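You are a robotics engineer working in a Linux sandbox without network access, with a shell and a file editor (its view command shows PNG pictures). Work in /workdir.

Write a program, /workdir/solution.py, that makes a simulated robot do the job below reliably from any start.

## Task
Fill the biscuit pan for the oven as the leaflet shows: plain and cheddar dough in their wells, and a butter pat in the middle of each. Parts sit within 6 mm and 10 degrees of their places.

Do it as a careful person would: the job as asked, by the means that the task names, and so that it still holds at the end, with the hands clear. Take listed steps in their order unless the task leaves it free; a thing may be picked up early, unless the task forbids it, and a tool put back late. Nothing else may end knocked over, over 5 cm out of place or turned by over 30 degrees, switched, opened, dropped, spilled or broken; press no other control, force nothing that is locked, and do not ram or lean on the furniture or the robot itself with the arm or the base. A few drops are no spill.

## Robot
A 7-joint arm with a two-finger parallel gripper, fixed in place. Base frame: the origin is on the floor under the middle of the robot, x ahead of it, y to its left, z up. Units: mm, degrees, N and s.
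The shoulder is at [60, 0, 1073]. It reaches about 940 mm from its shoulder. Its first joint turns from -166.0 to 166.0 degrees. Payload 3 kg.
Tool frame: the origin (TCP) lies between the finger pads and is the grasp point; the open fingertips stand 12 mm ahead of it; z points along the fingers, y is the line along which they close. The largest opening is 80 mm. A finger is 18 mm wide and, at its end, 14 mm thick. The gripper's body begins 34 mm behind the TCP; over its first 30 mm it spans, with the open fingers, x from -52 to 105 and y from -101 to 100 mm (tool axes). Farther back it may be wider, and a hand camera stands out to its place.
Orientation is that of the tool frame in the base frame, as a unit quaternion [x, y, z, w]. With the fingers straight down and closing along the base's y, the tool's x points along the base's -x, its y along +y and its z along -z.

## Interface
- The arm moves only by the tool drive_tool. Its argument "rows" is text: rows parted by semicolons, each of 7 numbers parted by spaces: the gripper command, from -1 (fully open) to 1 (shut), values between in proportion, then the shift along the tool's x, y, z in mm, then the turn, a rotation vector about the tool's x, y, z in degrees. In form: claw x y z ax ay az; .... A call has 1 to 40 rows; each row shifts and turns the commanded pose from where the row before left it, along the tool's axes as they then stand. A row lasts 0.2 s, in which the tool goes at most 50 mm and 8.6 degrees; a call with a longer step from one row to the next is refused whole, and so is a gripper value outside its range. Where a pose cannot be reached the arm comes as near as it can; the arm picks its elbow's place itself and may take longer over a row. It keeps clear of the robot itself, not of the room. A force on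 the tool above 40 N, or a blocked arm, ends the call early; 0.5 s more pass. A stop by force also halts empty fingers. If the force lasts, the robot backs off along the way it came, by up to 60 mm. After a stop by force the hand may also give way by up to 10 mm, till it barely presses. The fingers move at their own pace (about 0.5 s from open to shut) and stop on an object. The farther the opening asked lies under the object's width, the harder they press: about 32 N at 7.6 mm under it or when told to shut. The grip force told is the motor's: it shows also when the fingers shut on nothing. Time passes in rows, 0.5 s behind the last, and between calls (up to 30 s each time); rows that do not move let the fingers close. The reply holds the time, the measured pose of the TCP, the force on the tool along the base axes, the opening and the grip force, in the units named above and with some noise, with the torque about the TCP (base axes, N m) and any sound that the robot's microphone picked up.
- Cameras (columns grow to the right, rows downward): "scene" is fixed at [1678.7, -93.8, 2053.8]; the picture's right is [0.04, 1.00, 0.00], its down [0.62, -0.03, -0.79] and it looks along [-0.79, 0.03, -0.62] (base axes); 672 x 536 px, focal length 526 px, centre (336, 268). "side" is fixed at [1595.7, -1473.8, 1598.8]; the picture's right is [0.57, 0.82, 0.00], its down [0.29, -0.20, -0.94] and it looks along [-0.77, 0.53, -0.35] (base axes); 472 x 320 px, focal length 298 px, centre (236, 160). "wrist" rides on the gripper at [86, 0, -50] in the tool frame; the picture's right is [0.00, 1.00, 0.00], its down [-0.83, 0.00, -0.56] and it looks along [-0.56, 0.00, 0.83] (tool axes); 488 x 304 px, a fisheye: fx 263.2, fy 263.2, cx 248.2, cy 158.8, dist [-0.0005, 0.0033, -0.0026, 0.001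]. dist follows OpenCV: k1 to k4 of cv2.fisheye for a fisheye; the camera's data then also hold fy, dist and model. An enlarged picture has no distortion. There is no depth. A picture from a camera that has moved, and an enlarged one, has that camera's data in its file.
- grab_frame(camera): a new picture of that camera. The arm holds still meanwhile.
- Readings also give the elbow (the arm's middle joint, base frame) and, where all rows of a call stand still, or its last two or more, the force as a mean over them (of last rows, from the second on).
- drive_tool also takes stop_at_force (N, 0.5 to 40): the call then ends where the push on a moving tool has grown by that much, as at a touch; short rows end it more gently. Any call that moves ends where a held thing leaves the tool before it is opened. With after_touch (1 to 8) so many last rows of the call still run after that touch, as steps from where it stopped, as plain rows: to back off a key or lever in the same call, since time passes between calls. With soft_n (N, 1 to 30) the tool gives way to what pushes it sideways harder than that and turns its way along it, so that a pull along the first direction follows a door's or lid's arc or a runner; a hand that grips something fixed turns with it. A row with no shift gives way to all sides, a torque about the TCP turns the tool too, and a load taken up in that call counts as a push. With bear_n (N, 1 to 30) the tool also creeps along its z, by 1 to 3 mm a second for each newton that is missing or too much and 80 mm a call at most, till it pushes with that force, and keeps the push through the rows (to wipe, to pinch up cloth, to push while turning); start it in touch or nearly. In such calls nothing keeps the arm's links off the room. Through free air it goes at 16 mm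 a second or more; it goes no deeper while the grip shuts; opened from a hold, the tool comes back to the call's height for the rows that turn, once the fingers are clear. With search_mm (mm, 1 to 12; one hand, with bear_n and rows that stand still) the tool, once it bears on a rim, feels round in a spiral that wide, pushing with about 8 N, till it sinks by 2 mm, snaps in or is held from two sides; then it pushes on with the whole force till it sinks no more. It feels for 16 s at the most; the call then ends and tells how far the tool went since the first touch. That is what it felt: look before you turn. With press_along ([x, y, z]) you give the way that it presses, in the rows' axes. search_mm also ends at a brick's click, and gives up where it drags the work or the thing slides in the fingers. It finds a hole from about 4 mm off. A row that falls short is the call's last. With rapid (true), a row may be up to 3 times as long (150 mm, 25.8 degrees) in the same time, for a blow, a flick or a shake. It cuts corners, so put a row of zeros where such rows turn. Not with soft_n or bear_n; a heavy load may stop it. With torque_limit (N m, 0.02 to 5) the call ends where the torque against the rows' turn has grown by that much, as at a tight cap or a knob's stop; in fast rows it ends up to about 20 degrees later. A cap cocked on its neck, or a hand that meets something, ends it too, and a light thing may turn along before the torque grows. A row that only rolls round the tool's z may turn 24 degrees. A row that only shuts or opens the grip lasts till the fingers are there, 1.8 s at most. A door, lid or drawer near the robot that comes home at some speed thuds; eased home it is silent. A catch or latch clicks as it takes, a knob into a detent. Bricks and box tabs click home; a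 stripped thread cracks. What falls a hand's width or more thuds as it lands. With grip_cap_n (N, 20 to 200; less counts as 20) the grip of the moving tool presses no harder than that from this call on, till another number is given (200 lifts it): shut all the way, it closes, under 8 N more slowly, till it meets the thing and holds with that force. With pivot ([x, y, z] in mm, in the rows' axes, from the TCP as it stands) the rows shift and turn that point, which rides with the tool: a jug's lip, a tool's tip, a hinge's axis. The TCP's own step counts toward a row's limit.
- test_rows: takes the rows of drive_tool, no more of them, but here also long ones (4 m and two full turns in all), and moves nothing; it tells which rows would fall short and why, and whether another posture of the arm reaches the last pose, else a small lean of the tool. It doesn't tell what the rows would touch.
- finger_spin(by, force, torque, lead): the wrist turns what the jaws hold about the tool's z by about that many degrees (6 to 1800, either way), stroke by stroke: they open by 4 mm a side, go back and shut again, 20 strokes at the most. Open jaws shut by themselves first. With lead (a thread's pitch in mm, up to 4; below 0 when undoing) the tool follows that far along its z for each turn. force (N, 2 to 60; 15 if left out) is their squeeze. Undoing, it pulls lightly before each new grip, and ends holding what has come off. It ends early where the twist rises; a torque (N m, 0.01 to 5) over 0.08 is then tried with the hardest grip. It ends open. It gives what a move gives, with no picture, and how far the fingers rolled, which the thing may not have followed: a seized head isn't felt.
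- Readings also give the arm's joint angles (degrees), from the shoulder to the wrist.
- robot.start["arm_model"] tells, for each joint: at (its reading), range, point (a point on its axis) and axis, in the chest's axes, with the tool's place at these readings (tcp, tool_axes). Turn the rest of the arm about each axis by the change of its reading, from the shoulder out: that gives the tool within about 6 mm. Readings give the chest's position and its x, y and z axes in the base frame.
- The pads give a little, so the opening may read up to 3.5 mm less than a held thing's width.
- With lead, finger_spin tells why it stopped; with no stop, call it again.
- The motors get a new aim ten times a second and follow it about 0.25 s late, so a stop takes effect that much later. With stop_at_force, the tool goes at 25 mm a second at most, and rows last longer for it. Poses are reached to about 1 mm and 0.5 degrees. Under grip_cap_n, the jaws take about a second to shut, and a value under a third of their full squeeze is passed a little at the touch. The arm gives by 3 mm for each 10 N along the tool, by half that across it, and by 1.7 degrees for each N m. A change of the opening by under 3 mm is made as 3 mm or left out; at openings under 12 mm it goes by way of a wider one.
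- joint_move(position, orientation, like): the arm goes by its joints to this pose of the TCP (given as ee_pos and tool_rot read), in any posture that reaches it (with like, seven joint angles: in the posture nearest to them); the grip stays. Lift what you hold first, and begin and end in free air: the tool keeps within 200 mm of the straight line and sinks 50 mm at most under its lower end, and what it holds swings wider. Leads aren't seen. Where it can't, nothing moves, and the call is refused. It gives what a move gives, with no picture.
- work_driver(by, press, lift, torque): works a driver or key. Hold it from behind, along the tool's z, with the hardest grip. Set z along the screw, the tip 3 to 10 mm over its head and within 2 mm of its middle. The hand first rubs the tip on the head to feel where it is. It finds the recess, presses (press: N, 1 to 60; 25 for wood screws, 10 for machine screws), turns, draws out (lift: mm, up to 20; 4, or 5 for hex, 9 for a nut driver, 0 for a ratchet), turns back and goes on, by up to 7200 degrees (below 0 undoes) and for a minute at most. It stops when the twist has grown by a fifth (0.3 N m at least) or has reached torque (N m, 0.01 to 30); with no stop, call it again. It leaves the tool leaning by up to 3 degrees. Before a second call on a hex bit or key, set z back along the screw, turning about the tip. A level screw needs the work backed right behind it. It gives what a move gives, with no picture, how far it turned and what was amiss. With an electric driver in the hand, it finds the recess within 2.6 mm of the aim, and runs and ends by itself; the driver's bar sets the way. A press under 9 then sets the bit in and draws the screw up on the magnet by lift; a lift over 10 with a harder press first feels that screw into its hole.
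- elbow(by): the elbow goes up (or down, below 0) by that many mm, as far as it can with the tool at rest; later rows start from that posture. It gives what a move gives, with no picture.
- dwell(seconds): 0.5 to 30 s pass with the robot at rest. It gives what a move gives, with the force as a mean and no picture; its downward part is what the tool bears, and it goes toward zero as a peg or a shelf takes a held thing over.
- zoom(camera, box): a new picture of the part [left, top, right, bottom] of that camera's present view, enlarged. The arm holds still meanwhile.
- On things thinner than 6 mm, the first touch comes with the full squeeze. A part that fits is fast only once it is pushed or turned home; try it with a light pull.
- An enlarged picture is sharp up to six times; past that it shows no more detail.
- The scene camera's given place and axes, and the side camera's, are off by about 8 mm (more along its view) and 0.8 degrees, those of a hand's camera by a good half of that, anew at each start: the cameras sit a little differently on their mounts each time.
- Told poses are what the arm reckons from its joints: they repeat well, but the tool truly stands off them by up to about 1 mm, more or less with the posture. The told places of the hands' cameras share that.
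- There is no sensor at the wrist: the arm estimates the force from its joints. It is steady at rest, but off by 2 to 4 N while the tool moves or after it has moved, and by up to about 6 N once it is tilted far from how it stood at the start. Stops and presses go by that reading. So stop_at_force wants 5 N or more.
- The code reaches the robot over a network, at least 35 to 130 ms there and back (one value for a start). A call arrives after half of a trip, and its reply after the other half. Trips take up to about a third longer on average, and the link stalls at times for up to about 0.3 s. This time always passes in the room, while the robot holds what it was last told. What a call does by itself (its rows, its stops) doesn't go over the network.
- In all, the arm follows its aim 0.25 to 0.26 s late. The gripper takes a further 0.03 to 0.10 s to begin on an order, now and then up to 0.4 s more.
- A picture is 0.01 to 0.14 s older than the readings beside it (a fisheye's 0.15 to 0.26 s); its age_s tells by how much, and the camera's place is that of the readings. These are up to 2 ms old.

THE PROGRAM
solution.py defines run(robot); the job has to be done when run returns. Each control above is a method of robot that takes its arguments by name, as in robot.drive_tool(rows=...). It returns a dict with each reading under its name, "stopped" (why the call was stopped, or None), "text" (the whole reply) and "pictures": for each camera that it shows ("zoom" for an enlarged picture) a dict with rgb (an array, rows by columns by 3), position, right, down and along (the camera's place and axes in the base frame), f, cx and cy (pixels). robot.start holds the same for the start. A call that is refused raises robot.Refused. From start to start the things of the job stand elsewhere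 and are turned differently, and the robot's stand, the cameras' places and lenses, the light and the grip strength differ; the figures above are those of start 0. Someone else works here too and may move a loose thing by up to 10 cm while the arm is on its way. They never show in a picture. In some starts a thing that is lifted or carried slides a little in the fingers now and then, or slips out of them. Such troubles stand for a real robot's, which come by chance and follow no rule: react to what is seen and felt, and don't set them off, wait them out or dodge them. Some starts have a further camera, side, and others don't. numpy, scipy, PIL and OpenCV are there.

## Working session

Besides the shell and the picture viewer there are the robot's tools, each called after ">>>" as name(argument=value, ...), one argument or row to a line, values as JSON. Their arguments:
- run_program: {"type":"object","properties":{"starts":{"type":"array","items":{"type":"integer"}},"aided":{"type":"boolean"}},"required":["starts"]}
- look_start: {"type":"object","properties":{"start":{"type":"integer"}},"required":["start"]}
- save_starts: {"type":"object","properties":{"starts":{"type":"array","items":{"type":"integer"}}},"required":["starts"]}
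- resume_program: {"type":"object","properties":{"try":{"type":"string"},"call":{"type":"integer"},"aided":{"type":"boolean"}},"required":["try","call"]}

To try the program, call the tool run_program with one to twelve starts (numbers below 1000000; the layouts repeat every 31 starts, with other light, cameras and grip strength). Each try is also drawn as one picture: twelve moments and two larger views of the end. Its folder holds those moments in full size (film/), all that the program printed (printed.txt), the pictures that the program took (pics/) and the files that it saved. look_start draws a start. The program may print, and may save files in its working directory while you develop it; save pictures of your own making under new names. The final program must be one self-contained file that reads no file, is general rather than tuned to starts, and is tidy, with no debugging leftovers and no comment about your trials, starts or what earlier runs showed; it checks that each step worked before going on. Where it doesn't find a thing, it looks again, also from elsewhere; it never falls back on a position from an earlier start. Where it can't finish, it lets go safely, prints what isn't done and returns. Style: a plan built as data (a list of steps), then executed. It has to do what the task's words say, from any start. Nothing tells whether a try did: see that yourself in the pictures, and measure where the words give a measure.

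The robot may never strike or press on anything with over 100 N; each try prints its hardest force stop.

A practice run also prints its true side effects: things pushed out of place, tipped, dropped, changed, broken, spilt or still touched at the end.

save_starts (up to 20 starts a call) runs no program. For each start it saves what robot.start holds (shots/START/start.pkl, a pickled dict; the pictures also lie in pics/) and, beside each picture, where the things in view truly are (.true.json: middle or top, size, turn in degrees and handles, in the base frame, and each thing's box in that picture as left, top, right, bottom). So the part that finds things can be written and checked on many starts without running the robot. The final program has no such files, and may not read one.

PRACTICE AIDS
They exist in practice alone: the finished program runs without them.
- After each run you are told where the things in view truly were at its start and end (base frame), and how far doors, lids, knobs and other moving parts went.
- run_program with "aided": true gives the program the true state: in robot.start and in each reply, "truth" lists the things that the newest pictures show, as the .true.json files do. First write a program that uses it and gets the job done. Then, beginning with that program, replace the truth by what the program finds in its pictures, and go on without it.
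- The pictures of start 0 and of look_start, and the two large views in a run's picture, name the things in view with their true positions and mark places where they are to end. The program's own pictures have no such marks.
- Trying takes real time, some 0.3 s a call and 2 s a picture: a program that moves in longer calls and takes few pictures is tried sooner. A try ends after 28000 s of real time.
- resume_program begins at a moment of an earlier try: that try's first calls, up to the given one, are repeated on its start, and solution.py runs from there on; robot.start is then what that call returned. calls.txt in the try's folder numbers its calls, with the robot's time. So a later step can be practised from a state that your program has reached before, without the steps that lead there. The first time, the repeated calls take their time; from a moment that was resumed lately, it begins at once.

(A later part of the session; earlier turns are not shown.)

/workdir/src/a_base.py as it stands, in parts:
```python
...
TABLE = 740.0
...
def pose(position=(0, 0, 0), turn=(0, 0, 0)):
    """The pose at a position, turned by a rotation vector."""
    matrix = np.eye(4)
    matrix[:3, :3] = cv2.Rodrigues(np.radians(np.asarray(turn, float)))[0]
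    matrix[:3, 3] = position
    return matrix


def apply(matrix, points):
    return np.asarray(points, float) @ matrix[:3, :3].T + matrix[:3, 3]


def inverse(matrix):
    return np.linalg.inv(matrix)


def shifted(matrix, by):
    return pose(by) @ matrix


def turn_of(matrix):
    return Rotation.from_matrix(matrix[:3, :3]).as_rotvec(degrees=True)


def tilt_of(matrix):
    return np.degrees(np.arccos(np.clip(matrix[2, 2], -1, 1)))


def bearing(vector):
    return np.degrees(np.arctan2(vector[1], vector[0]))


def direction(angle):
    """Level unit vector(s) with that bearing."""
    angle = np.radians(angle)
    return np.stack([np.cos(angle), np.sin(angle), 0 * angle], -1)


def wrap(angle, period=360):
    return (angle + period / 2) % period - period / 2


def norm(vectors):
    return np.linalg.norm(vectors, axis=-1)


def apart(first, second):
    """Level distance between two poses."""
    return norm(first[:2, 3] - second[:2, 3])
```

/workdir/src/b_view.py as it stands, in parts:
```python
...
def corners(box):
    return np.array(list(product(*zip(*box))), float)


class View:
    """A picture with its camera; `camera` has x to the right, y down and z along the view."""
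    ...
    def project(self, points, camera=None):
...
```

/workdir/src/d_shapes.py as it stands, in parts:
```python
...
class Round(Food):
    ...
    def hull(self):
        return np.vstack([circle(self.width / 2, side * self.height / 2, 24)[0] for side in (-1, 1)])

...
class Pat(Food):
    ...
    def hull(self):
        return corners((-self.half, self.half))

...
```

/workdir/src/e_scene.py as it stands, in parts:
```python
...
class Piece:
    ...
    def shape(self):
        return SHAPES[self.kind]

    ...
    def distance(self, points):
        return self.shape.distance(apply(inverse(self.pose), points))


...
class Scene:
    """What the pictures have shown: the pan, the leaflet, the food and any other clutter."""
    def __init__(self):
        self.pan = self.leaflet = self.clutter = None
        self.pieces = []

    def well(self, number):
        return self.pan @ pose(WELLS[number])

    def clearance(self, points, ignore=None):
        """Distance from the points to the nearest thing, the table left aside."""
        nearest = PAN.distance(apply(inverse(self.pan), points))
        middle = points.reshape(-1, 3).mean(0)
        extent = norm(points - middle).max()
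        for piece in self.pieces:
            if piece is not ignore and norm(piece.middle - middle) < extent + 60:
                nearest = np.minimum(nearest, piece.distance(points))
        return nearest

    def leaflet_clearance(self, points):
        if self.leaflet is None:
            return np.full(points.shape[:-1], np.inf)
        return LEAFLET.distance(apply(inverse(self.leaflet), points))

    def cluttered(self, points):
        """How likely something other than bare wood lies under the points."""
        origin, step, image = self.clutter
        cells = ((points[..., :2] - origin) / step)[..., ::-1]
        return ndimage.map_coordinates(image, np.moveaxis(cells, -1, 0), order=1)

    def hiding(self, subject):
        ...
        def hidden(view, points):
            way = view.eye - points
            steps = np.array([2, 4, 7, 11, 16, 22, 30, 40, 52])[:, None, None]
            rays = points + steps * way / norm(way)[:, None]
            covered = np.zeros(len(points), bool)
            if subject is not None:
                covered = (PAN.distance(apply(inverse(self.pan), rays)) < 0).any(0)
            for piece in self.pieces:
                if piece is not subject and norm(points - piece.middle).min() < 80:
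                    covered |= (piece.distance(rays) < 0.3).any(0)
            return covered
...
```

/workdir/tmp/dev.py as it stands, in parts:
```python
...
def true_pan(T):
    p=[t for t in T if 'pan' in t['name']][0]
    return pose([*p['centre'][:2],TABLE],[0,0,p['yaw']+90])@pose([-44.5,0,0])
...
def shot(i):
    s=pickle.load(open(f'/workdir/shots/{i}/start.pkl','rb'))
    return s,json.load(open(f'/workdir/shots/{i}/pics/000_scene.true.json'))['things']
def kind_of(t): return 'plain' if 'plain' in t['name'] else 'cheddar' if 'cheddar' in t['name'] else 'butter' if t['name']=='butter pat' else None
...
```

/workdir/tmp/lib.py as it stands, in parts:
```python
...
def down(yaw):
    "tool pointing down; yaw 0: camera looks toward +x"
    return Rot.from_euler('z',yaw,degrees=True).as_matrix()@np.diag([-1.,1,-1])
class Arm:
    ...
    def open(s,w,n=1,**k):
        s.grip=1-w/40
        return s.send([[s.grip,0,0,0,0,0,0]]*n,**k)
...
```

```bash
cd /workdir; df -h . | tail -1; cat > src/f_arm.py <<'E'
# ---------------------------------------------------------------- the arm

DOWN = np.diag([-1.0, 1.0, -1.0, 1.0])  # fingers down, the hand camera looking along x
UPPER_ARM, FOREARM, FOREARM_DROP = 326.6, 392.8, 12.1
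WRIST_BACK, WRIST_SIDE = 207.0, 88.0  # the wrist's place from the TCP: along and across the tool
RADII = (290.0, 770.0)  # from the shoulder's axis, between which an upright tool moves freely
MID_ROLL, HALF_ROLL = 45.0, 152.0  # of the last joint
CRUISE = TABLE + 60  # nothing that the hand passes over stands this high
FULL_OPENING = 80.0
GRIP_FORCE = 2.8  # enough to carry a piece, and well under what marks it


class Trouble(Exception):
    """Something isn't as expected, and the table has to be looked over again."""


def box_edges(box, spacing):
    ticks = [np.linspace(low, high, int((high - low) / spacing) + 2) for low, high in zip(*box)]
    points = np.array(list(product(*ticks)))
    return points[((points == box[0]) | (points == box[1])).sum(1) >= 2]


def hand_points(opening):
    """Points on the fingers and the gripper's body, in the tool frame."""
    finger = np.vstack([box_edges(box, 7) for box in FINGER]) + [0, opening / 2, 0]
    return np.vstack([finger, finger * [1, -1, 1], *(box_edges(box, 22) for box in BODY)])


def carried(tools, points):
    """The points at each of several poses."""
    return points @ tools[:, :3, :3].transpose(0, 2, 1) + tools[:, None, :3, 3]


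def yaw_of(tool):
    return np.degrees(np.arctan2(-tool[..., 1, 0] - tool[..., 0, 1], tool[..., 1, 1] - tool[..., 0, 0]))


class Arm:
    """Moves the hand, works its fingers and takes pictures."""

    def __init__(self, robot):
        self.robot, self.state = robot, robot.start
        self.shoulder = np.add(self.state["chest position"], self.state["arm_model"]["point"][1])
        self.opening = FULL_OPENING
        self.lens = View(self.state["pictures"]["wrist"])
        self.seat = inverse(self.tool) @ self.lens.told

    @property
    def tool(self):
        return pose(self.state["ee_pos"], Rotation.from_quat(self.state["tool_rot"]).as_rotvec(degrees=True))

    def spare_reach(self, tools):
        """By how many mm the arm could stretch farther; negative where a pose is out of reach."""
        x, y, z, tcp = np.moveaxis(tools[..., :3, :], -1, 0)
        line = flange = tcp - WRIST_BACK * z - self.shoulder
        for _ in range(4):
            length = norm(line)
            corner = (length ** 2 + FOREARM ** 2 - UPPER_ARM ** 2) / (2 * length * FOREARM)
            pitch = np.arcsin(line[..., 2] / length) - np.arccos(np.clip(corner, -1, 1)) - np.radians(FOREARM_DROP)
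            forearm = direction(bearing(line)) * np.cos(pitch)[..., None] + np.sin(pitch)[..., None] * [0, 0, 1]
            across = forearm - (forearm * z).sum(-1)[..., None] * z
            line = flange - WRIST_SIDE * across / norm(across)[..., None]
        roll = np.degrees(np.arctan2(-(across * y).sum(-1), -(across * x).sum(-1)))
        free = ((abs(wrap(roll - MID_ROLL)) < HALF_ROLL) & (norm(across) > np.sin(np.radians(22)))
                & (norm((tcp - self.shoulder)[..., :2]) > RADII[0] - 30))
        return np.where(free, UPPER_ARM + FOREARM - 2.5 - norm(line), -1.0)

    def unwound_yaw(self, tool):
        """The tool's yaw, counted so that going from one to another keeps within the last joint's range."""
        middle = bearing(tool[..., :3, 3] - self.shoulder) + MID_ROLL
        return middle + wrap(yaw_of(tool) - middle)

    def between(self, start, end, stride):
        """Poses on the straight way from start to end, at most a row apart."""
        def parts(tool):
            yaw = self.unwound_yaw(tool)
            return np.array([*tool[:3, 3], *turn_of(tool @ DOWN @ pose(turn=[0, 0, -yaw])), yaw])

        first, change = parts(start), parts(end) - parts(start)
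        count = int(max(norm(change[:3]) / stride, (norm(change[3:6]) + abs(change[6])) / 8)) + 1
        return [pose(p[:3], p[3:6]) @ pose(turn=[0, 0, p[6]]) @ DOWN
                for p in first + change * np.arange(1, count + 1)[:, None] / count]

    def rows(self, path, stride):
        rows, last = [], self.tool
        for goal in path:
            for tool in self.between(last, goal, stride):
                step, last = inverse(last) @ tool, tool
                rows.append([*step[:3, 3], *turn_of(step)])
        return rows

    def text(self, rows):
        grip = 1 - 2 * self.opening / FULL_OPENING
        return ";".join(" ".join(f"{value:.4f}" for value in (grip, *row)) for row in rows)

    def drive(self, rows, **options):
        for first in range(0, len(rows), 40):
            self.state = self.robot.drive_tool(rows=self.text(rows[first:first + 40]), grip_cap_n=20, **options)
            if self.state["stopped"]:
                raise Trouble(self.state["stopped"])

    def follow(self, path, stride=42.0, **options):
        """Go through the poses and come to rest at the last."""
        self.drive(self.rows(path, stride) + [np.zeros(6)] * 2, **options)
        miss = inverse(path[-1]) @ self.tool
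        if norm(miss[:3, 3]) > 3.5 or norm(turn_of(miss)) > 3:
            raise Trouble("the arm didn't get to its goal")

    def can_reach(self, goal):
        return "short by" not in self.robot.test_rows(rows=self.text(self.rows([goal], 42.0)))["text"]

    def open_to(self, opening):
        self.opening = float(np.clip(opening, 0, FULL_OPENING))
        self.drive([np.zeros(6)])

    def grip(self, width):
        """Shut the fingers a millimetre at a time until they just hold a thing of that width.

        They can't make so small a step, so each one is a wider opening and two short closings.
        """
        self.open_to(width + 2.5)
        while self.state["grasp_force"] < GRIP_FORCE:
            if self.state["width"] < width - 5:
                raise Trouble("the fingers found nothing")
            for change in (5.0, -2.6, -2.6):
                self.open_to(self.state["width"] + change)

    def picture(self, point=None, half=0.0):
        """A view from the hand camera: all of it, or enlarged round a point."""
        if point is None:
            picture = self.robot.grab_frame(camera="wrist")["pictures"]["wrist"]
        else:
            camera, limits = self.tool @ self.seat, np.array(self.lens.open.shape[::-1])
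            size = min(int(2 * half * self.lens.picture["f"] / norm(point - camera[:3, 3])), limits.min())
            corner = np.clip(self.lens.project(point, camera) - size / 2, 0, limits - size).astype(int)
            picture = self.robot.zoom(camera="wrist", box=[*corner.tolist(), *(corner + size).tolist()])
            picture = picture["pictures"]["zoom"]
        return View(picture, self.tool, self.state["width"])

    def viewpoint(self, target, heading, distance):
        """The upright tool pose from which the hand camera looks at a point, brought within reach."""
        tool = pose(turn=[0, 0, heading]) @ DOWN
        tool[:3, 3] = target - apply(tool @ self.seat, [0, 0, distance])
        outward = (tool[:3, 3] - self.shoulder) * [1, 1, 0]
        return shifted(tool, outward * (np.clip(norm(outward), *RADII) / norm(outward) - 1))


E
cat > src/g_grasp.py <<'E'
# ---------------------------------------------------------------- choosing grasps

LEANS = (0, -12, 12, 22, 30, 38, 45)  # about the closing line; the camera rises with it
GAPS = (5.5, 3.0)  # between each open finger and the piece
RELEASE_GAP, RELEASE_HEIGHT = 2.5, 2.0


@dataclass
class Grasp:
    hold: np.ndarray  # the tool's pose in the piece's frame
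    opening: float
    cost: float


def holds(shape):
    """Tool poses in a piece's frame that close along its y, each with how unwelcome it is."""
    for lean, offset in product(LEANS, (0, -4, 4) if shape is ROUND else (0,)):
        turn = pose(turn=[0, lean, 0]) @ DOWN
        tip = apply(turn, corners(FINGER[0]))[:, 2].min()
        yield shifted(turn, [offset, 0, -2 - tip]), (lean / 10) ** 2 + abs(offset)


def spins(shape):
    """Turns about a piece's axis that leave it as it is."""
    return np.array([pose(turn=[0, 0, angle]) for angle in range(0, 360, 10 if shape is ROUND else 90)])


def tightness(gap, wanted):
    return np.where(gap > 0, np.maximum(wanted - gap, 0) ** 2, np.inf)


class Planner:
    """Weighs ways to take a piece and to set it down."""

    def __init__(self, arm, scene):
        self.arm, self.scene = arm, scene

    def cost(self, tools, opening, piece, where):
        """How awkward each tool pose is with the piece at that place: infinite where the hand won't fit."""
        cost = tightness(self.arm.spare_reach(tools), 12) / 10
        usable = np.isfinite(cost)
        if not usable.any():
            return cost
        points = carried(tools[usable], hand_points(opening))
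        low = points[..., 2] < CRUISE
        to_food, to_pan, clutter = np.full((3, *low.shape), [[[np.inf]], [[np.inf]], [[0.0]]])
        to_food[low] = self.scene.food_clearance(points[low], piece)
        to_pan[low] = self.scene.pan_clearance(points[low])
        clutter[low] = self.scene.cluttered(points[low])
        floor = max(TABLE, apply(where, piece.shape.hull())[:, 2].min())
        cost[usable] += (tightness(to_food.min(1), 8) + tightness(to_pan.min(1), 5)
                         + tightness(points[..., 2].min(1) - floor, 8) / 4 + clutter.sum(1) / 2
                         + tightness(self.scene.leaflet_clearance(points).min(1) - 5, 45) / 25)
        return cost

    def turning(self, tools):
        """A slight preference for staying as the hand is."""
        return abs(self.arm.unwound_yaw(tools) - self.arm.unwound_yaw(self.arm.tool)) / 60

    def setting(self, piece, hold, seat, bias=0.0):
        """The best pose in which to let go of the piece held like that, and its cost."""
        places = shifted(seat, [0, 0, RELEASE_HEIGHT]) @ spins(piece.shape)
        cost = self.cost(places @ hold, piece.shape.width + 2 * RELEASE_GAP, piece, seat)
        return places[(cost + bias * self.turning(places @ hold)).argmin()], cost.min()

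    def options(self, piece, seat):
        """The holds in which a piece of that kind can be set on its seat, each with its cost so far."""
        rated = [(hold, cost + self.setting(piece, hold, seat)[1]) for hold, cost in holds(piece.shape)]
        return sorted([option for option in rated if np.isfinite(option[1])], key=lambda option: option[1])

    def grasp(self, piece, options):
        """The best grasp on the piece, or None."""
        best = Grasp(None, 0.0, np.inf)
        for (hold, base), gap in product(options, GAPS):
            base += 3 * (GAPS[0] - gap)
            if base < best.cost:
                turned, opening = spins(piece.shape) @ hold, piece.shape.width + 2 * gap
                tools = piece.pose @ turned
                cost = base + self.cost(tools, opening, piece, piece.pose) + self.turning(tools)
                if cost.min() < best.cost:
                    best = Grasp(turned[cost.argmin()], opening, cost.min())
        return best if np.isfinite(best.cost) else None


E
python3 - <<'E'
import re
p='/workdir/src/a_base.py'; s=open(p).read()
s=s.replace("np.arctan2(vector[1], vector[0])","np.arctan2(vector[..., 1], vector[..., 0])")
open(p,'w').write(s)
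p='/workdir/src/e_scene.py'; s=open(p).read()
a=s.index("    def clearance(self"); b=s.index("    def leaflet_clearance")
s=s[:a]+'''    def food_clearance(self, points, ignore):
        """Distance from the points to the nearest other piece, as far as that is near."""
        nearest = np.full(points.shape[:-1], np.inf)
        for piece in self.pieces:
            if piece is not ignore:
                near = norm(points - piece.middle) < piece.shape.width
                nearest[near] = np.minimum(nearest[near], piece.distance(points[near]))
        return nearest

    def pan_clearance(self, points):
        return PAN.distance(apply(inverse(self.pan), points))

'''+s[b:]
s=s.replace("(PAN.distance(apply(inverse(self.pan), rays)) < 0)","(self.pan_clearance(rays) < 0)")
open(p,'w').write(s)
E
cat > tmp/v1.py <<'E'
exec(open('/workdir/tmp/dev.py').read())
class R: pass
def lean_of(h): return round(np.degrees(np.arctan2(-h[0,2]*0+norm(h[:2,2]),-h[2,2])))
for i in map(int,sys.argv[1:] or range(31)):
    s,T=shot(i); r=R(); r.start=s; A=Arm(r); S=Scene(); S.pan=true_pan(T); S.cluttered=lambda p:np.zeros(p.shape[:-1])
    lf=[t for t in T if t['name']=='leaflet']
    S.leaflet=pose([*lf[0]['centre'][:2],TABLE],[0,0,lf[0]['yaw']+90])@pose([-96.5,0,0]) if lf else S.pan@pose([275,-60,0])
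    for t in T:
        if kind_of(t):
            c=np.array(t['centre'],float); loc=apply(inverse(S.pan),c); mid=np.array([20,-210,0]) if kind_of(t)!='butter' else np.array([120,190,0])
            d=loc-mid; d=np.array([np.sign(d[0]),0,0]) if abs(d[0])>70 else np.array([0,np.sign(d[1]),0])
            ax=S.pan[:3,:3]@np.cross([0,0,1],d)
            S.pieces.append(Piece(kind_of(t),pose(c,ax*t['tilt'])@pose(turn=[0,0,t['yaw']])))
    P=Planner(A,S); free=list(S.pieces); out=[]; t0=time.time()
    for k,w in [('plain',w) for w in (0,2,4,6)]+[('cheddar',w) for w in (1,3,5)]+[('butter',w) for w in range(7)]:
        seat=shifted(S.well(w),[0,0,19 if k!='butter' else 39.5]); c=[p for p in free if p.kind==k]
        if not c: continue
        op=P.options(c[0],seat); G=[(P.grasp(p,op),p) for p in c]; G=[g for g in G if g[0]]
        if not G: out.append(f'{k[0]}{w}:NONE'); continue
        g,p=min(G,key=lambda g:g[0].cost); pl,pc=P.setting(p,g.hold,seat)
        t1=p.pose@g.hold; t2=pl@g.hold
        c1=S.food_clearance(apply(t1,hand_points(g.opening)),p).min(); c2=S.food_clearance(apply(t2,hand_points(p.shape.width+5)),p).min()
        l=S.leaflet_clearance(apply(t1,hand_points(g.opening))).min()
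        if lean_of(g.hold) or min(c1,c2)<4.5 or l<30: out.append(f'{k[0]}{w}: lean{lean_of(g.hold)} c{min(c1,99):.0f}/{min(c2,99):.1f} r{A.spare_reach(t1):.0f} l{l:.0f} g{g.opening-p.shape.width:.0f} |')
        p.pose=seat; free.remove(p)
    print(i,round(time.time()-t0),*out)
E
python3 tmp/v1.py
```

```text
/dev/vda        252G  1.9G   80G   3% /
0 1 p2: lean12 c8/32.9 r43 l121 g11 | p4: lean12 c8/20.6 r71 l169 g11 | p6: lean12 c99/13.5 r19 l94 g11 | c1: lean0 c99/4.4 r77 l262 g11 | c3: lean12 c24/3.4 r160 l188 g11 | c5: lean22 c99/2.2 r13 l31 g11 | b3: lean12 c99/6.5 r265 l95 g11 | b4: lean12 c99/6.5 r197 l47 g11 | b5: lean12 c18/6.5 r306 l165 g11 |
1 1 p0: lean12 c21/99.0 r140 l122 g11 | p2: lean12 c21/20.6 r132 l278 g11 | p4: lean12 c9/13.5 r24 l156 g11 | c1: lean0 c12/4.4 r166 l207 g11 | c3: lean12 c99/3.4 r170 l280 g11 | c5: lean0 c99/4.4 r39 l56 g11 | b0: lean12 c10/6.5 r306 l94 g11 | b2: lean12 c99/6.5 r257 l69 g11 | b3: lean12 c99/6.5 r261 l55 g11 | b4: lean12 c99/6.5 r223 l83 g11 | b5: lean22 c11/6.5 r328 l166 g11 | b6: lean0 c99/6.5 r189 l29 g11 |
2 1 p2: lean12 c8/99.0 r27 l168 g11 | p4: lean22 c16/13.3 r10 l109 g11 | p6: lean30 c4/15.0 r1 l15 g11 | c1: lean0 c99/4.4 r231 l299 g11 | c3: lean12 c99/3.4 r16 l59 g11 | c5: lean0 c99/4.4 r50 l334 g11 | b0: lean12 c99/6.5 r165 l62 g11 | b3: lean12 c99/6.5 r255 l109 g11 | b5: lean12 c26/6.5 r265 l144 g11 |
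3 1 p0: lean12 c21/99.0 r137 l107 g11 | p2: lean12 c27/27.8 r116 l98 g11 | p4: lean12 c99/14.0 r206 l314 g11 | p6: lean12 c8/10.0 r5 l42 g11 | c1: lean12 c19/3.3 r366 l298 g11 | c3: lean12 c99/3.4 r148 l177 g11 | c5: lean12 c99/3.3 r123 l48 g11 | b0: lean12 c10/6.5 r303 l69 g11 | b1: lean12 c10/6.5 r296 l55 g11 | b2: lean12 c99/6.5 r235 l60 g11 | b3: lean12 c99/6.5 r326 l130 g11 | b4: lean12 c99/6.5 r223 l54 g11 | b5: lean22 c22/6.5 r362 l149 g11 | b6: lean12 c99/6.5 r184 l17 g11 |
4 1 p0: lean12 c16/99.0 r133 l107 g11 | p2: lean12 c99/13.5 r31 l57 g11 | p4: lean12 c8/14.0 r217 l250 g11 | p6: lean12 c31/13.5 r187 l187 g11 | c1: lean12 c13/3.3 r124 l211 g11 | c3: lean12 c99/3.4 r183 l314 g11 | c5: lean12 c99/3.3 r99 l54 g11 | b0: lean12 c10/6.5 r300 l68 g11 | b1: lean12 c10/6.5 r294 l70 g11 | b2: lean12 c99/6.5 r245 l54 g11 | b3: lean12 c99/6.5 r233 l61 g11 | b4: lean12 c99/6.5 r325 l138 g11 | b5: lean22 c99/6.5 r376 l164 g11 | b6: lean12 c99/6.5 r182 l17 g11 |
5 1 p0: lean12 c99/99.0 r214 l201 g11 | p2: lean12 c21/27.8 r121 l75 g11 | p4: lean12 c26/14.0 r182 l329 g11 | p6: lean12 c8/99.0 r164 l159 g11 | c1: lean12 c99/3.3 r140 l231 g11 | c3: lean12 c9/3.4 r114 l53 g11 | c5: lean12 c99/3.3 r110 l40 g11 | b0: lean12 c10/6.5 r303 l69 g11 | b1: lean12 c10/6.5 r296 l55 g11 | b2: lean12 c99/6.5 r235 l60 g11 | b3: lean12 c99/6.5 r223 l54 g11 | b4: lean30 c16/6.5 r369 l175 g11 | b5: lean30 c99/6.5 r409 l199 g11 | b6: lean12 c99/6.5 r184 l17 g11 |
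6 1 p2: lean12 c99/13.5 r114 l333 g11 | p4: lean12 c99/25.7 r105 l154 g11 | p6: lean22 c31/12.0 r11 l73 g11 | c1: lean0 c14/4.4 r37 l246 g11 | c3: lean12 c30/3.4 r133 l220 g11 | c5: lean12 c99/3.3 r11 l46 g11 | b0: lean12 c10/6.5 r227 l55 g11 | b1: lean12 c10/6.5 r272 l70 g11 | b2: lean12 c99/6.5 r313 l102 g11 | b3: lean12 c99/6.5 r211 l58 g11 | b4: lean12 c99/6.5 r254 l101 g11 | b5: lean22 c23/6.5 r327 l174 g11 | b6: lean0 c99/6.5 r202 l27 g11 |
7 1 p0: lean12 c11/99.0 r142 l265 g11 | p2: lean12 c20/27.5 r47 l93 g11 | p4: lean12 c99/13.5 r118 l191 g11 | c1: lean0 c99/4.4 r90 l281 g11 | c3: lean12 c99/3.4 r251 l292 g11 | c5: lean0 c99/4.4 r47 l53 g11 | b0: lean12 c10/6.5 r261 l64 g11 | b2: lean12 c10/6.5 r311 l102 g11 | b3: lean12 c99/6.5 r267 l74 g11 | b4: lean12 c20/6.5 r358 l185 g11 | b6: lean0 c99/6.5 r196 l26 g11 |
8 1 p0: lean12 c19/99.0 r121 l152 g11 | p2: lean12 c15/31.1 r164 l117 g11 | p4: lean12 c99/14.0 r158 l195 g11 | p6: lean12 c30/13.5 r330 l308 g11 | c1: lean12 c99/3.3 r99 l268 g11 | c3: lean12 c99/3.4 r61 l71 g11 | c5: lean12 c99/3.3 r50 l49 g11 | b0: lean12 c10/6.5 r327 l99 g11 | b1: lean12 c9/6.5 r282 l68 g11 | b2: lean12 c99/6.5 r236 l56 g11 | b3: lean12 c99/6.5 r268 l100 g11 | b4: lean12 c99/6.5 r223 l60 g11 | b5: lean22 c19/6.5 r362 l192 g11 | b6: lean0 c99/6.5 r211 l25 g11 |
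9 1 p0: lean12 c99/99.0 r233 l321 g11 | p2: lean12 c12/27.5 r89 l166 g11 | p4: lean12 c21/13.5 r36 l91 g11 | c1: lean0 c99/4.4 r165 l224 g11 | c3: lean12 c99/3.4 r134 l279 g11 | c5: lean0 c99/4.4 r47 l49 g11 | b0: lean12 c10/6.5 r257 l70 g11 | b1: lean12 c99/6.5 r245 l56 g11 | b2: lean12 c99/6.5 r287 l131 g11 | b3: lean12 c99/6.5 r237 l92 g11 | b4: lean12 c99/6.5 r198 l61 g11 | b5: lean22 c99/6.5 r332 l158 g11 |
10 1 p6: lean30 c21/11.0 r8 l97 g11 | c1: lean0 c99/4.4 r118 l277 g11 | c3: lean12 c99/3.4 r45 l218 g11 | c5:NONE b3: lean12 c99/6.5 r264 l113 g11 | b4: lean12 c99/6.5 r141 l66 g11 | b5: lean22 c10/13.8 r288 l185 g11 |
11 1 p2: lean12 c8/20.6 r82 l114 g11 | p4: lean12 c8/25.7 r43 l157 g11 | p6: lean22 c16/12.0 r14 l76 g11 | c1: lean0 c99/4.4 r95 l187 g11 | c3: lean12 c99/3.4 r83 l272 g11 | c5:NONE b1: lean12 c10/6.5 r294 l105 g11 | b3: lean12 c99/6.5 r250 l67 g11 | b4: lean12 c99/6.5 r244 l77 g11 | b5: lean12 c99/14.7 r302 l132 g11 | b6: lean45 c99/6.5 r165 l14 g11 |
12 1 p0: lean12 c28/99.0 r216 l265 g11 | p2: lean12 c8/13.5 r157 l167 g11 | p4: lean12 c99/14.0 r305 l299 g11 | p6: lean30 c10/11.0 r8 l43 g11 | c1: lean12 c99/3.3 r49 l142 g11 | c3: lean12 c15/3.4 r111 l96 g11 | c5: lean12 c99/3.3 r113 l51 g11 | b0: lean12 c99/6.5 r251 l55 g11 | b2: lean12 c23/6.5 r276 l136 g11 | b3: lean12 c14/6.5 r353 l168 g11 | b4: lean12 c99/6.5 r348 l185 g11 | b5: lean12 c99/6.5 r175 l70 g11 | b6: lean38 c99/6.5 r184 l14 g11 |
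13 1 p0: lean12 c99/99.0 r204 l296 g11 | p2: lean12 c27/13.5 r85 l69 g11 | p4: lean12 c20/14.0 r138 l180 g11 | p6: lean12 c99/13.5 r101 l111 g11 | c1: lean12 c99/3.3 r100 l269 g11 | c3: lean12 c99/3.4 r21 l32 g11 | c5: lean22 c99/2.0 r15 l159 g11 | b0: lean12 c99/6.5 r249 l61 g11 | b1: lean12 c10/6.5 r310 l56 g11 | b2: lean12 c99/6.5 r296 l104 g11 | b3: lean12 c26/6.5 r347 l113 g11 | b4: lean12 c99/6.5 r344 l131 g11 | b5: lean45 c99/6.5 r244 l35 g11 | b6:NONE
14 2 p0: lean12 c24/99.0 r62 l93 g11 | p2: lean12 c10/31.1 r131 l127 g11 | p4: lean12 c99/20.6 r145 l330 g11 | p6: lean12 c15/13.5 r16 l35 g11 | c1: lean0 c99/4.4 r60 l60 g11 | c3: lean12 c31/3.4 r150 l196 g11 | c5: lean12 c99/3.3 r213 l291 g11 | b0: lean12 c10/6.5 r234 l70 g11 | b2: lean12 c99/6.5 r262 l108 g11 | b3: lean12 c99/6.5 r257 l100 g11 | b4: lean12 c99/6.5 r141 l57 g11 | b5: lean0 c99/6.5 r132 l27 g11 | b6: lean45 c99/6.5 r105 l20 g11 |
15 1 p4: lean12 c9/13.5 r38 l184 g11 | p6: lean12 c99/13.5 r11 l114 g11 | c1: lean0 c99/4.4 r40 l247 g11 | c3: lean12 c99/3.4 r134 l210 g11 | c5: lean12 c99/3.3 r6 l45 g11 | b1: lean12 c10/6.5 r235 l80 g11 | b2: lean12 c10/6.5 r288 l118 g11 | b3: lean12 c99/6.5 r246 l86 g11 | b5: lean12 c20/6.5 r226 l301 g11 |
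16 1 p2: lean12 c9/13.5 r43 l123 g11 | p4: lean12 c99/14.0 r160 l331 g11 | p6: lean12 c21/13.5 r6 l91 g11 | c1: lean0 c99/4.4 r133 l196 g11 | c3: lean12 c99/3.4 r253 l294 g11 | c5: lean22 c99/2.0 r9 l32 g11 | b3: lean12 c99/6.5 r163 l46 g11 | b4: lean12 c99/6.5 r307 l179 g11 | b5: lean12 c7/6.5 r290 l196 g11 | b6: lean0 c99/6.5 r116 l29 g11 |
17 2 p0: lean12 c99/99.0 r318 l303 g11 | p2: lean12 c21/27.5 r142 l168 g11 | p4: lean12 c10/14.0 r165 l127 g11 | c1: lean12 c27/3.3 r171 l196 g11 | c3: lean12 c99/3.4 r120 l58 g11 | c5: lean12 c99/3.3 r177 l280 g11 | b0: lean12 c10/6.5 r270 l77 g11 | b2: lean12 c99/6.5 r264 l71 g11 | b3: lean12 c99/6.5 r202 l70 g11 | b4: lean22 c15/6.5 r335 l169 g11 | b5: lean12 c99/6.5 r151 l26 g11 |
18 2 p0: lean12 c21/99.0 r19 l92 g11 | p2: lean12 c21/27.8 r117 l296 g11 | p4: lean12 c12/25.7 r125 l272 g11 | c1: lean0 c99/4.4 r121 l198 g11 | c3: lean12 c99/3.4 r61 l190 g11 | c5: lean22 c99/2.0 r28 l31 g11 | b0: lean12 c10/6.5 r265 l69 g11 | b1: lean12 c99/6.5 r296 l122 g11 | b2: lean12 c99/6.5 r277 l55 g11 | b3: lean12 c99/6.5 r358 l172 g11 | b4: lean12 c99/6.5 r216 l60 g11 | b5: lean12 c99/6.5 r257 l84 g11 | b6: lean0 c99/6.5 r208 l29 g11 |
19 2 p0: lean12 c17/99.0 r196 l289 g11 | p2: lean12 c8/27.5 r112 l168 g11 | p4: lean12 c24/14.0 r58 l93 g11 | c1: lean0 c99/4.4 r62 l60 g11 | c3: lean12 c99/3.4 r146 l207 g11 | c5: lean12 c99/3.3 r88 l276 g11 | b0: lean12 c10/6.5 r284 l94 g11 | b2: lean12 c99/6.5 r240 l69 g11 | b3: lean12 c99/6.5 r236 l55 g11 | b4: lean12 c99/6.5 r335 l160 g11 | b5: lean12 c99/6.5 r216 l103 g11 | b6: lean0 c99/6.5 r162 l29 g11 |
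20 2 p0: lean12 c27/99.0 r105 l138 g11 | p2: lean12 c99/32.9 r299 l299 g11 | p4: lean12 c99/13.5 r92 l148 g11 | p6: lean30 c99/11.0 r13 l153 g11 | c1: lean12 c99/3.3 r77 l269 g11 | c3: lean12 c99/3.4 r170 l257 g11 | c5: lean12 c99/3.3 r46 l49 g11 | b0: lean12 c10/6.5 r296 l70 g11 | b1: lean12 c99/6.5 r302 l55 g11 | b2: lean12 c99/6.5 r241 l61 g11 | b3: lean22 c12/6.5 r353 l177 g11 | b4: lean22 c99/6.5 r395 l174 g11 |
21 1 p0: lean12 c27/99.0 r146 l123 g11 | p2: lean12 c18/32.9 r179 l221 g11 | p4: lean12 c8/14.0 r116 l158 g11 | p6: lean12 c99/13.5 r225 l322 g11 | c1: lean0 c99/4.4 r120 l228 g11 | c3: lean12 c99/3.4 r304 l308 g11 | c5: lean30 c99/1.2 r21 l37 g11 | b0: lean12 c10/6.5 r255 l94 g11 | b2: lean12 c99/6.5 r220 l68 g11 | b3: lean12 c99/6.5 r140 l60 g11 | b4: lean12 c99/6.5 r142 l80 g11 | b6: lean22 c10/6.5 r306 l166 g11 |
22 1 p0: lean12 c99/99.0 r121 l348 g11 | p2: lean12 c22/31.1 r135 l199 g11 | p4: lean12 c22/14.0 r99 l130 g11 | p6: lean12 c99/19.6 r13 l49 g11 | c1: lean12 c99/3.3 r105 l125 g11 | c3: lean12 c13/3.4 r160 l266 g11 | c5: lean12 c99/3.3 r155 l215 g11 | b0: lean12 c99/6.5 r285 l84 g11 | b1: lean12 c99/6.5 r249 l62 g11 | b2: lean12 c99/6.5 r296 l106 g11 | b3: lean12 c99/6.5 r344 l132 g11 | b4: lean12 c99/6.5 r221 l59 g11 | b5: lean22 c8/6.5 r376 l181 g11 |
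23 2 p2: lean12 c10/27.8 r16 l100 g11 | p4: lean12 c99/13.5 r51 l51 g11 | c1: lean0 c99/4.4 r122 l215 g11 | c3: lean12 c99/3.4 r131 l303 g11 | c5: lean38 c99/0.6 r10 l53 g11 | b1: lean12 c9/6.5 r204 l52 g11 | b2: lean12 c99/6.5 r230 l77 g11 | b3: lean12 c99/6.5 r316 l160 g11 | b4: lean12 c99/6.5 r209 l98 g11 | b5: lean12 c99/6.5 r260 l94 g11 |
24 2 p0: lean12 c99/99.0 r284 l298 g11 | p2: lean12 c27/31.1 r39 l53 g11 | p4: lean12 c9/14.0 r92 l140 g11 | c1: lean12 c99/3.3 r46 l211 g11 | c3: lean12 c99/3.4 r122 l180 g11 | c5: lean12 c99/3.3 r42 l43 g11 | b0: lean12 c10/6.5 r309 l79 g11 | b1: lean12 c21/6.5 r355 l167 g11 | b2: lean12 c99/6.5 r255 l71 g11 | b3: lean12 c99/6.5 r351 l142 g11 | b4: lean12 c99/6.5 r305 l102 g11 | b5: lean12 c99/6.5 r293 l100 g11 | b6: lean12 c99/6.5 r192 l22 g11 |
25 2 p0: lean12 c8/99.0 r124 l175 g11 | p2: lean12 c20/31.1 r62 l100 g11 | p4: lean12 c8/14.0 r137 l133 g11 | p6: lean12 c99/13.5 r267 l327 g11 | c1: lean0 c99/4.4 r177 l205 g11 | c3: lean12 c99/3.4 r113 l282 g11 | c5: lean22 c99/2.2 r24 l37 g11 | b3: lean12 c99/6.5 r264 l123 g11 | b4: lean12 c99/6.5 r150 l86 g11 | b6: lean22 c8/6.5 r304 l186 g11 |
26 2 p0: lean12 c8/99.0 r98 l159 g11 | p2: lean12 c99/13.5 r231 l329 g11 | p4: lean12 c22/14.0 r118 l332 g11 | p6: lean12 c14/10.0 r42 l30 g11 | c1: lean0 c99/4.4 r113 l232 g11 | c3: lean12 c99/3.4 r125 l174 g11 | c5: lean22 c99/2.2 r10 l29 g11 | b0: lean12 c99/6.5 r284 l94 g11 | b2: lean12 c99/6.5 r226 l58 g11 | b3: lean12 c14/6.5 r330 l195 g11 | b4: lean12 c99/6.5 r122 l17 g11 |
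27 2 p6: lean30 c99/17.8 r5 l97 g11 | c1: lean0 c99/4.4 r240 l305 g11 | c3: lean12 c99/3.4 r66 l237 g11 | c5: lean38 c99/0.6 r4 l45 g11 | b3: lean12 c99/6.5 r179 l51 g11 | b4: lean12 c99/6.5 r244 l94 g11 | b5: lean12 c20/6.5 r283 l163 g11 | b6: lean0 c99/6.5 r123 l27 g11 |
28 1 p0: lean12 c8/99.0 r97 l167 g11 | p2: lean12 c24/27.5 r47 l92 g11 | p4: lean12 c10/13.5 r148 l261 g11 | c1: lean0 c99/4.4 r117 l288 g11 | c3: lean12 c99/3.4 r82 l55 g11 | c5: lean0 c99/4.4 r157 l195 g11 | b0: lean12 c10/6.5 r306 l95 g11 | b2: lean12 c99/6.5 r257 l70 g11 | b3: lean12 c10/6.5 r261 l55 g11 | b4: lean12 c99/6.5 r197 l54 g11 | b5: lean22 c8/6.5 r340 l188 g11 | b6: lean30 c99/6.5 r178 l11 g11 |
29 1 p2: lean12 c99/32.9 r237 l304 g11 | p4: lean12 c8/25.7 r23 l123 g11 | c1: lean0 c99/4.4 r109 l318 g11 | c3: lean12 c99/3.4 r163 l357 g11 | c5: lean22 c99/2.0 r1 l42 g11 | b0: lean12 c9/6.5 r232 l50 g11 | b1: lean12 c99/6.5 r270 l93 g11 | b3: lean12 c18/6.5 r337 l195 g11 | b4: lean12 c99/6.5 r277 l124 g11 | b5: lean12 c99/6.5 r244 l98 g11 | b6: lean22 c99/6.5 r370 l220 g11 |
30 1 p0: lean12 c31/99.0 r188 l136 g11 | p2: lean12 c23/14.0 r107 l121 g11 | p4: lean12 c22/14.0 r239 l341 g11 | p6: lean12 c20/13.5 r70 l62 g11 | c1: lean12 c99/3.3 r151 l225 g11 | c3: lean22 c99/2.2 r212 l241 g11 | c5: lean12 c99/3.3 r141 l34 g11 | b0: lean12 c99/6.5 r281 l61 g11 | b1: lean12 c99/6.5 r331 l105 g11 | b2: lean12 c99/6.5 r323 l90 g11 | b3: lean22 c8/6.5 r388 l157 g11 | b4: lean30 c99/6.5 r404 l176 g11 | b5: lean45 c99/6.5 r270 l35 g11 | b6: lean45 c99/6.5 r213 l23 g11 |
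```

```bash
cd /workdir; python3 - <<'E'
p='/workdir/src/f_arm.py'; s=open(p).read()
a=s.index("    def spare_reach"); b=s.index("    def unwound_yaw")
s=s[:a]+'''    def spare_reach(self, tools):
        """How far, roughly in mm, the arm stays from its limits; negative where a pose is out of reach."""
        x, y, z, tcp = np.moveaxis(tools[..., :3, :], -1, 0)
        line = flange = tcp - WRIST_BACK * z - self.shoulder
        for _ in range(4):
            length = norm(line)
            corner = (length ** 2 + FOREARM ** 2 - UPPER_ARM ** 2) / (2 * length * FOREARM)
            pitch = np.arcsin(line[..., 2] / length) - np.arccos(np.clip(corner, -1, 1)) - np.radians(FOREARM_DROP)
            pitch = np.maximum(pitch, np.radians(-52))[..., None]  # where steeper, the elbow can swing out
            forearm = direction(bearing(line)) * np.cos(pitch) + np.sin(pitch) * [0, 0, 1]
            across = forearm - (forearm * z).sum(-1)[..., None] * z
            line = flange - WRIST_SIDE * across / norm(across)[..., None]
        roll = np.degrees(np.arctan2(-(across * y).sum(-1), -(across * x).sum(-1)))
        return np.min([UPPER_ARM + FOREARM - 2.5 - norm(line),
                       (HALF_ROLL - abs(wrap(roll - MID_ROLL))) / 2,
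                       (HALF_ROLL - abs(wrap(yaw_of(tools) - bearing(line) - MID_ROLL))) / 2,
                       np.degrees(np.arcsin(norm(across))) - 14,
                       (across * direction(bearing(line))).sum(-1) * 200,
                       norm((tcp - self.shoulder)[..., :2]) - RADII[0] + 40], 0)

'''+s[b:]
open(p,'w').write(s)
p='/workdir/src/g_grasp.py'; s=open(p).read()
s=s.replace('''GAPS =''','''STRAIGHT_IN = 12  # with more lean than this, a piece is first set down nearer and taken anew
GAPS =''')
s=s.replace('''    opening: float
    cost: float
''','''    goal: np.ndarray  # where the piece is to be set down
    cost: float
    opening: float = FULL_OPENING
''')
s=s.replace('''each with how unwelcome it is."""''','''each with its lean and its cost."""''')
s=s.replace("yield shifted(turn, [offset, 0, -2 - tip]), (lean","yield shifted(turn, [offset, 0, -2 - tip]), lean, (lean")
a=s.index("    def setting")
s=s[:a]+'''    def setting(self, piece, hold, goal):
        """The best pose in which to let go of the piece held like that, and its cost."""
        places = shifted(goal, [0, 0, RELEASE_HEIGHT]) @ spins(piece.shape)
        cost = self.cost(places @ hold, piece.shape.width + 2 * RELEASE_GAP, piece, goal)
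        cost += tightness(self.scene.food_clearance(apply(places[0], piece.shape.hull()), piece).min(), 2)
        return places[(cost + self.turning(places @ hold)).argmin()], cost.min()

    def options(self, piece, seat):
        """The holds in which such a piece can be set on its seat or on a vacant spot, cheapest first."""
        def upright(spot):
            return self.setting(piece, next(holds(piece.shape))[0], spot)[1]

        spots = sorted(self.scene.vacant[piece.shape], key=upright)[:2]
        rated = []
        for hold, lean, cost in holds(piece.shape):
            detour = 0 if abs(lean) <= STRAIGHT_IN else 15 + self.setting(piece, next(holds(piece.shape))[0], seat)[1]
            for goal in spots if detour else [seat]:
                rated.append(Grasp(hold, goal, cost + detour + self.setting(piece, hold, goal)[1]))
        return sorted(rated, key=lambda option: option.cost)

    def grasp(self, piece, options):
        """The best grasp on the piece, or None."""
        best = Grasp(None, None, np.inf)
        for option, gap in product(options, GAPS):
            base = option.cost + 3 * (GAPS[0] - gap)
            if base < best.cost:
                turned, opening = spins(piece.shape) @ option.hold, piece.shape.width + 2 * gap
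                tools = piece.pose @ turned
                cost = base + self.cost(tools, opening, piece, piece.pose) + self.turning(tools)
                if cost.min() < best.cost:
                    best = Grasp(turned[cost.argmin()], option.goal, cost.min(), opening)
        return best if np.isfinite(best.cost) else None


'''
open(p,'w').write(s)
p='/workdir/src/e_scene.py'; s=open(p).read()
s=s.replace('''        self.pieces = []
''','''        self.pieces = []
        self.vacant = {ROUND: [], PAT: []}  # flat spots from which a piece has been taken
''')
open(p,'w').write(s)
p='/workdir/tmp/v1.py'; s=open(p).read()
a=s.index("        op=P.options")
s=s[:a]+'''        for rep in range(3):
            op=P.options(c[0],seat); G=[(P.grasp(p,op),p) for p in c]; G=[g for g in G if g[0]]
            if not G: out.append(f'{k[0]}{w}:NONE'); break
            g,p=min(G,key=lambda g:g[0].cost); pl,pc=P.setting(p,g.hold,g.goal)
            t1=p.pose@g.hold; t2=pl@g.hold
            c1=S.food_clearance(apply(t1,hand_points(g.opening)),p).min(); c2=S.food_clearance(apply(t2,hand_points(p.shape.width+5)),p).min()
            l=S.leaflet_clearance(apply(t1,hand_points(g.opening))).min()
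            phi=lambda t:round(A.unwound_yaw(t)-bearing(t[:3,3]-A.shoulder))
            if lean_of(g.hold)>12 or min(c1,c2+1.5)<4.5 or l<25: out.append(f'{k[0]}{w}: lean{lean_of(g.hold)} c{min(c1,99):.0f}/{min(c2,99):.1f} r{A.spare_reach(t1):.0f} l{l:.0f} phi{phi(t1)}/{phi(t2)}|')
            if tilt_of(p.pose)<1: S.vacant[p.shape].append(p.pose)
            p.pose=g.goal
            if g.goal is seat: free.remove(p); break
    print(i,round(time.time()-t0),*out)
'''
s=s.replace("S.pan@pose([275,-60,0])","S.pan@pose([285,-100,0])")
open(p,'w').write(s)
E
python3 tmp/v1.py
```

```text
0 3 c5: lean22 c99/99.0 r2 l39 phi194/-27|
1 2
2 3 p4: lean22 c16/99.0 r10 l117 phi177/112| p6: lean38 c6/99.0 r3 l18 phi174/112|
3 3
4 2
5 3
6 3 p6: lean22 c31/15.6 r11 l81 phi176/99|
7 3
8 3
9 3
10 3 p6: lean30 c21/99.0 r8 l105 phi174/93| c5:NONE
11 3 c5: lean45 c99/99.0 r0 l31 phi195/-58| b6: lean12 c99/6.5 r36 l15 phi43/-34|
12 3
13 3 c5: lean22 c99/99.0 r12 l151 phi141/29| b6: lean38 c99/99.0 r45 l31 phi82/24|
14 2
15 2
16 3 c5: lean22 c99/99.0 r7 l36 phi185/-76|
17 3
18 3
19 3
20 3 p6: lean30 c99/22.5 r13 l149 phi151/-29|
21 3 c5: lean30 c99/99.0 r3 l42 phi192/-45|
22 3
23 3 c5: lean38 c99/99.0 r4 l45 phi190/-76|
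24 3
25 3 c5: lean22 c99/99.0 r9 l41 phi180/-37|
26 3 c5: lean22 c99/99.0 r3 l37 phi192/-42|
27 3 p6: lean30 c26/99.0 r9 l99 phi174/-82| c5: lean22 c99/99.0 r5 l29 phi185/-82|
28 3
29 3 c5: lean30 c99/99.0 r10 l43 phi175/-47|
30 3
```

```bash
cd /workdir; python3 - <<'E'
p='/workdir/src/g_grasp.py'; s=open(p).read()
s=s.replace("LEANS = (0, -12, 12, 22, 30, 38, 45)","LEANS = (0, -12, 12, 22, 30, 38, 45, 52)")
s=s.replace("(0, -4, 4) if shape is ROUND else (0,)):","(0, -4, 4, 6) if shape is ROUND else (0,)):")
s=s.replace("(lean / 10) ** 2 + abs(offset)","abs(lean) / 4 + abs(offset) ** 3 / 20")
s=s.replace("self.arm.unwound_yaw(self.arm.tool)) / 60","self.arm.unwound_yaw(self.arm.tool)) / 40")
open(p,'w').write(s)
E
python3 tmp/v1.py 0 2 10 11 13 21 23 26 27 29
```

```text
0 5 c5: lean30 c99/99.0 r2 l47 phi194/-27|
2 4 p4: lean22 c16/99.0 r10 l117 phi177/112| p6: lean38 c6/99.0 r3 l18 phi174/112|
10 5 p6: lean30 c21/99.0 r8 l105 phi174/-97| c5: lean52 c99/99.0 r0 l28 phi186/-96|
11 5 c5: lean45 c99/99.0 r0 l34 phi195/-58| b6: lean12 c99/6.5 r36 l15 phi43/-34|
13 4 b6: lean52 c99/99.0 r57 l40 phi82/114|
21 5 c5: lean30 c99/99.0 r3 l42 phi192/-45|
23 4 c5: lean38 c99/99.0 r4 l45 phi190/-76|
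26 4 c5: lean30 c99/99.0 r2 l42 phi193/-62|
27 4 p6: lean30 c26/99.0 r9 l99 phi174/-82| c5: lean22 c99/99.0 r5 l29 phi185/-82|
29 4 c5: lean30 c99/99.0 r10 l43 phi175/-47|
```

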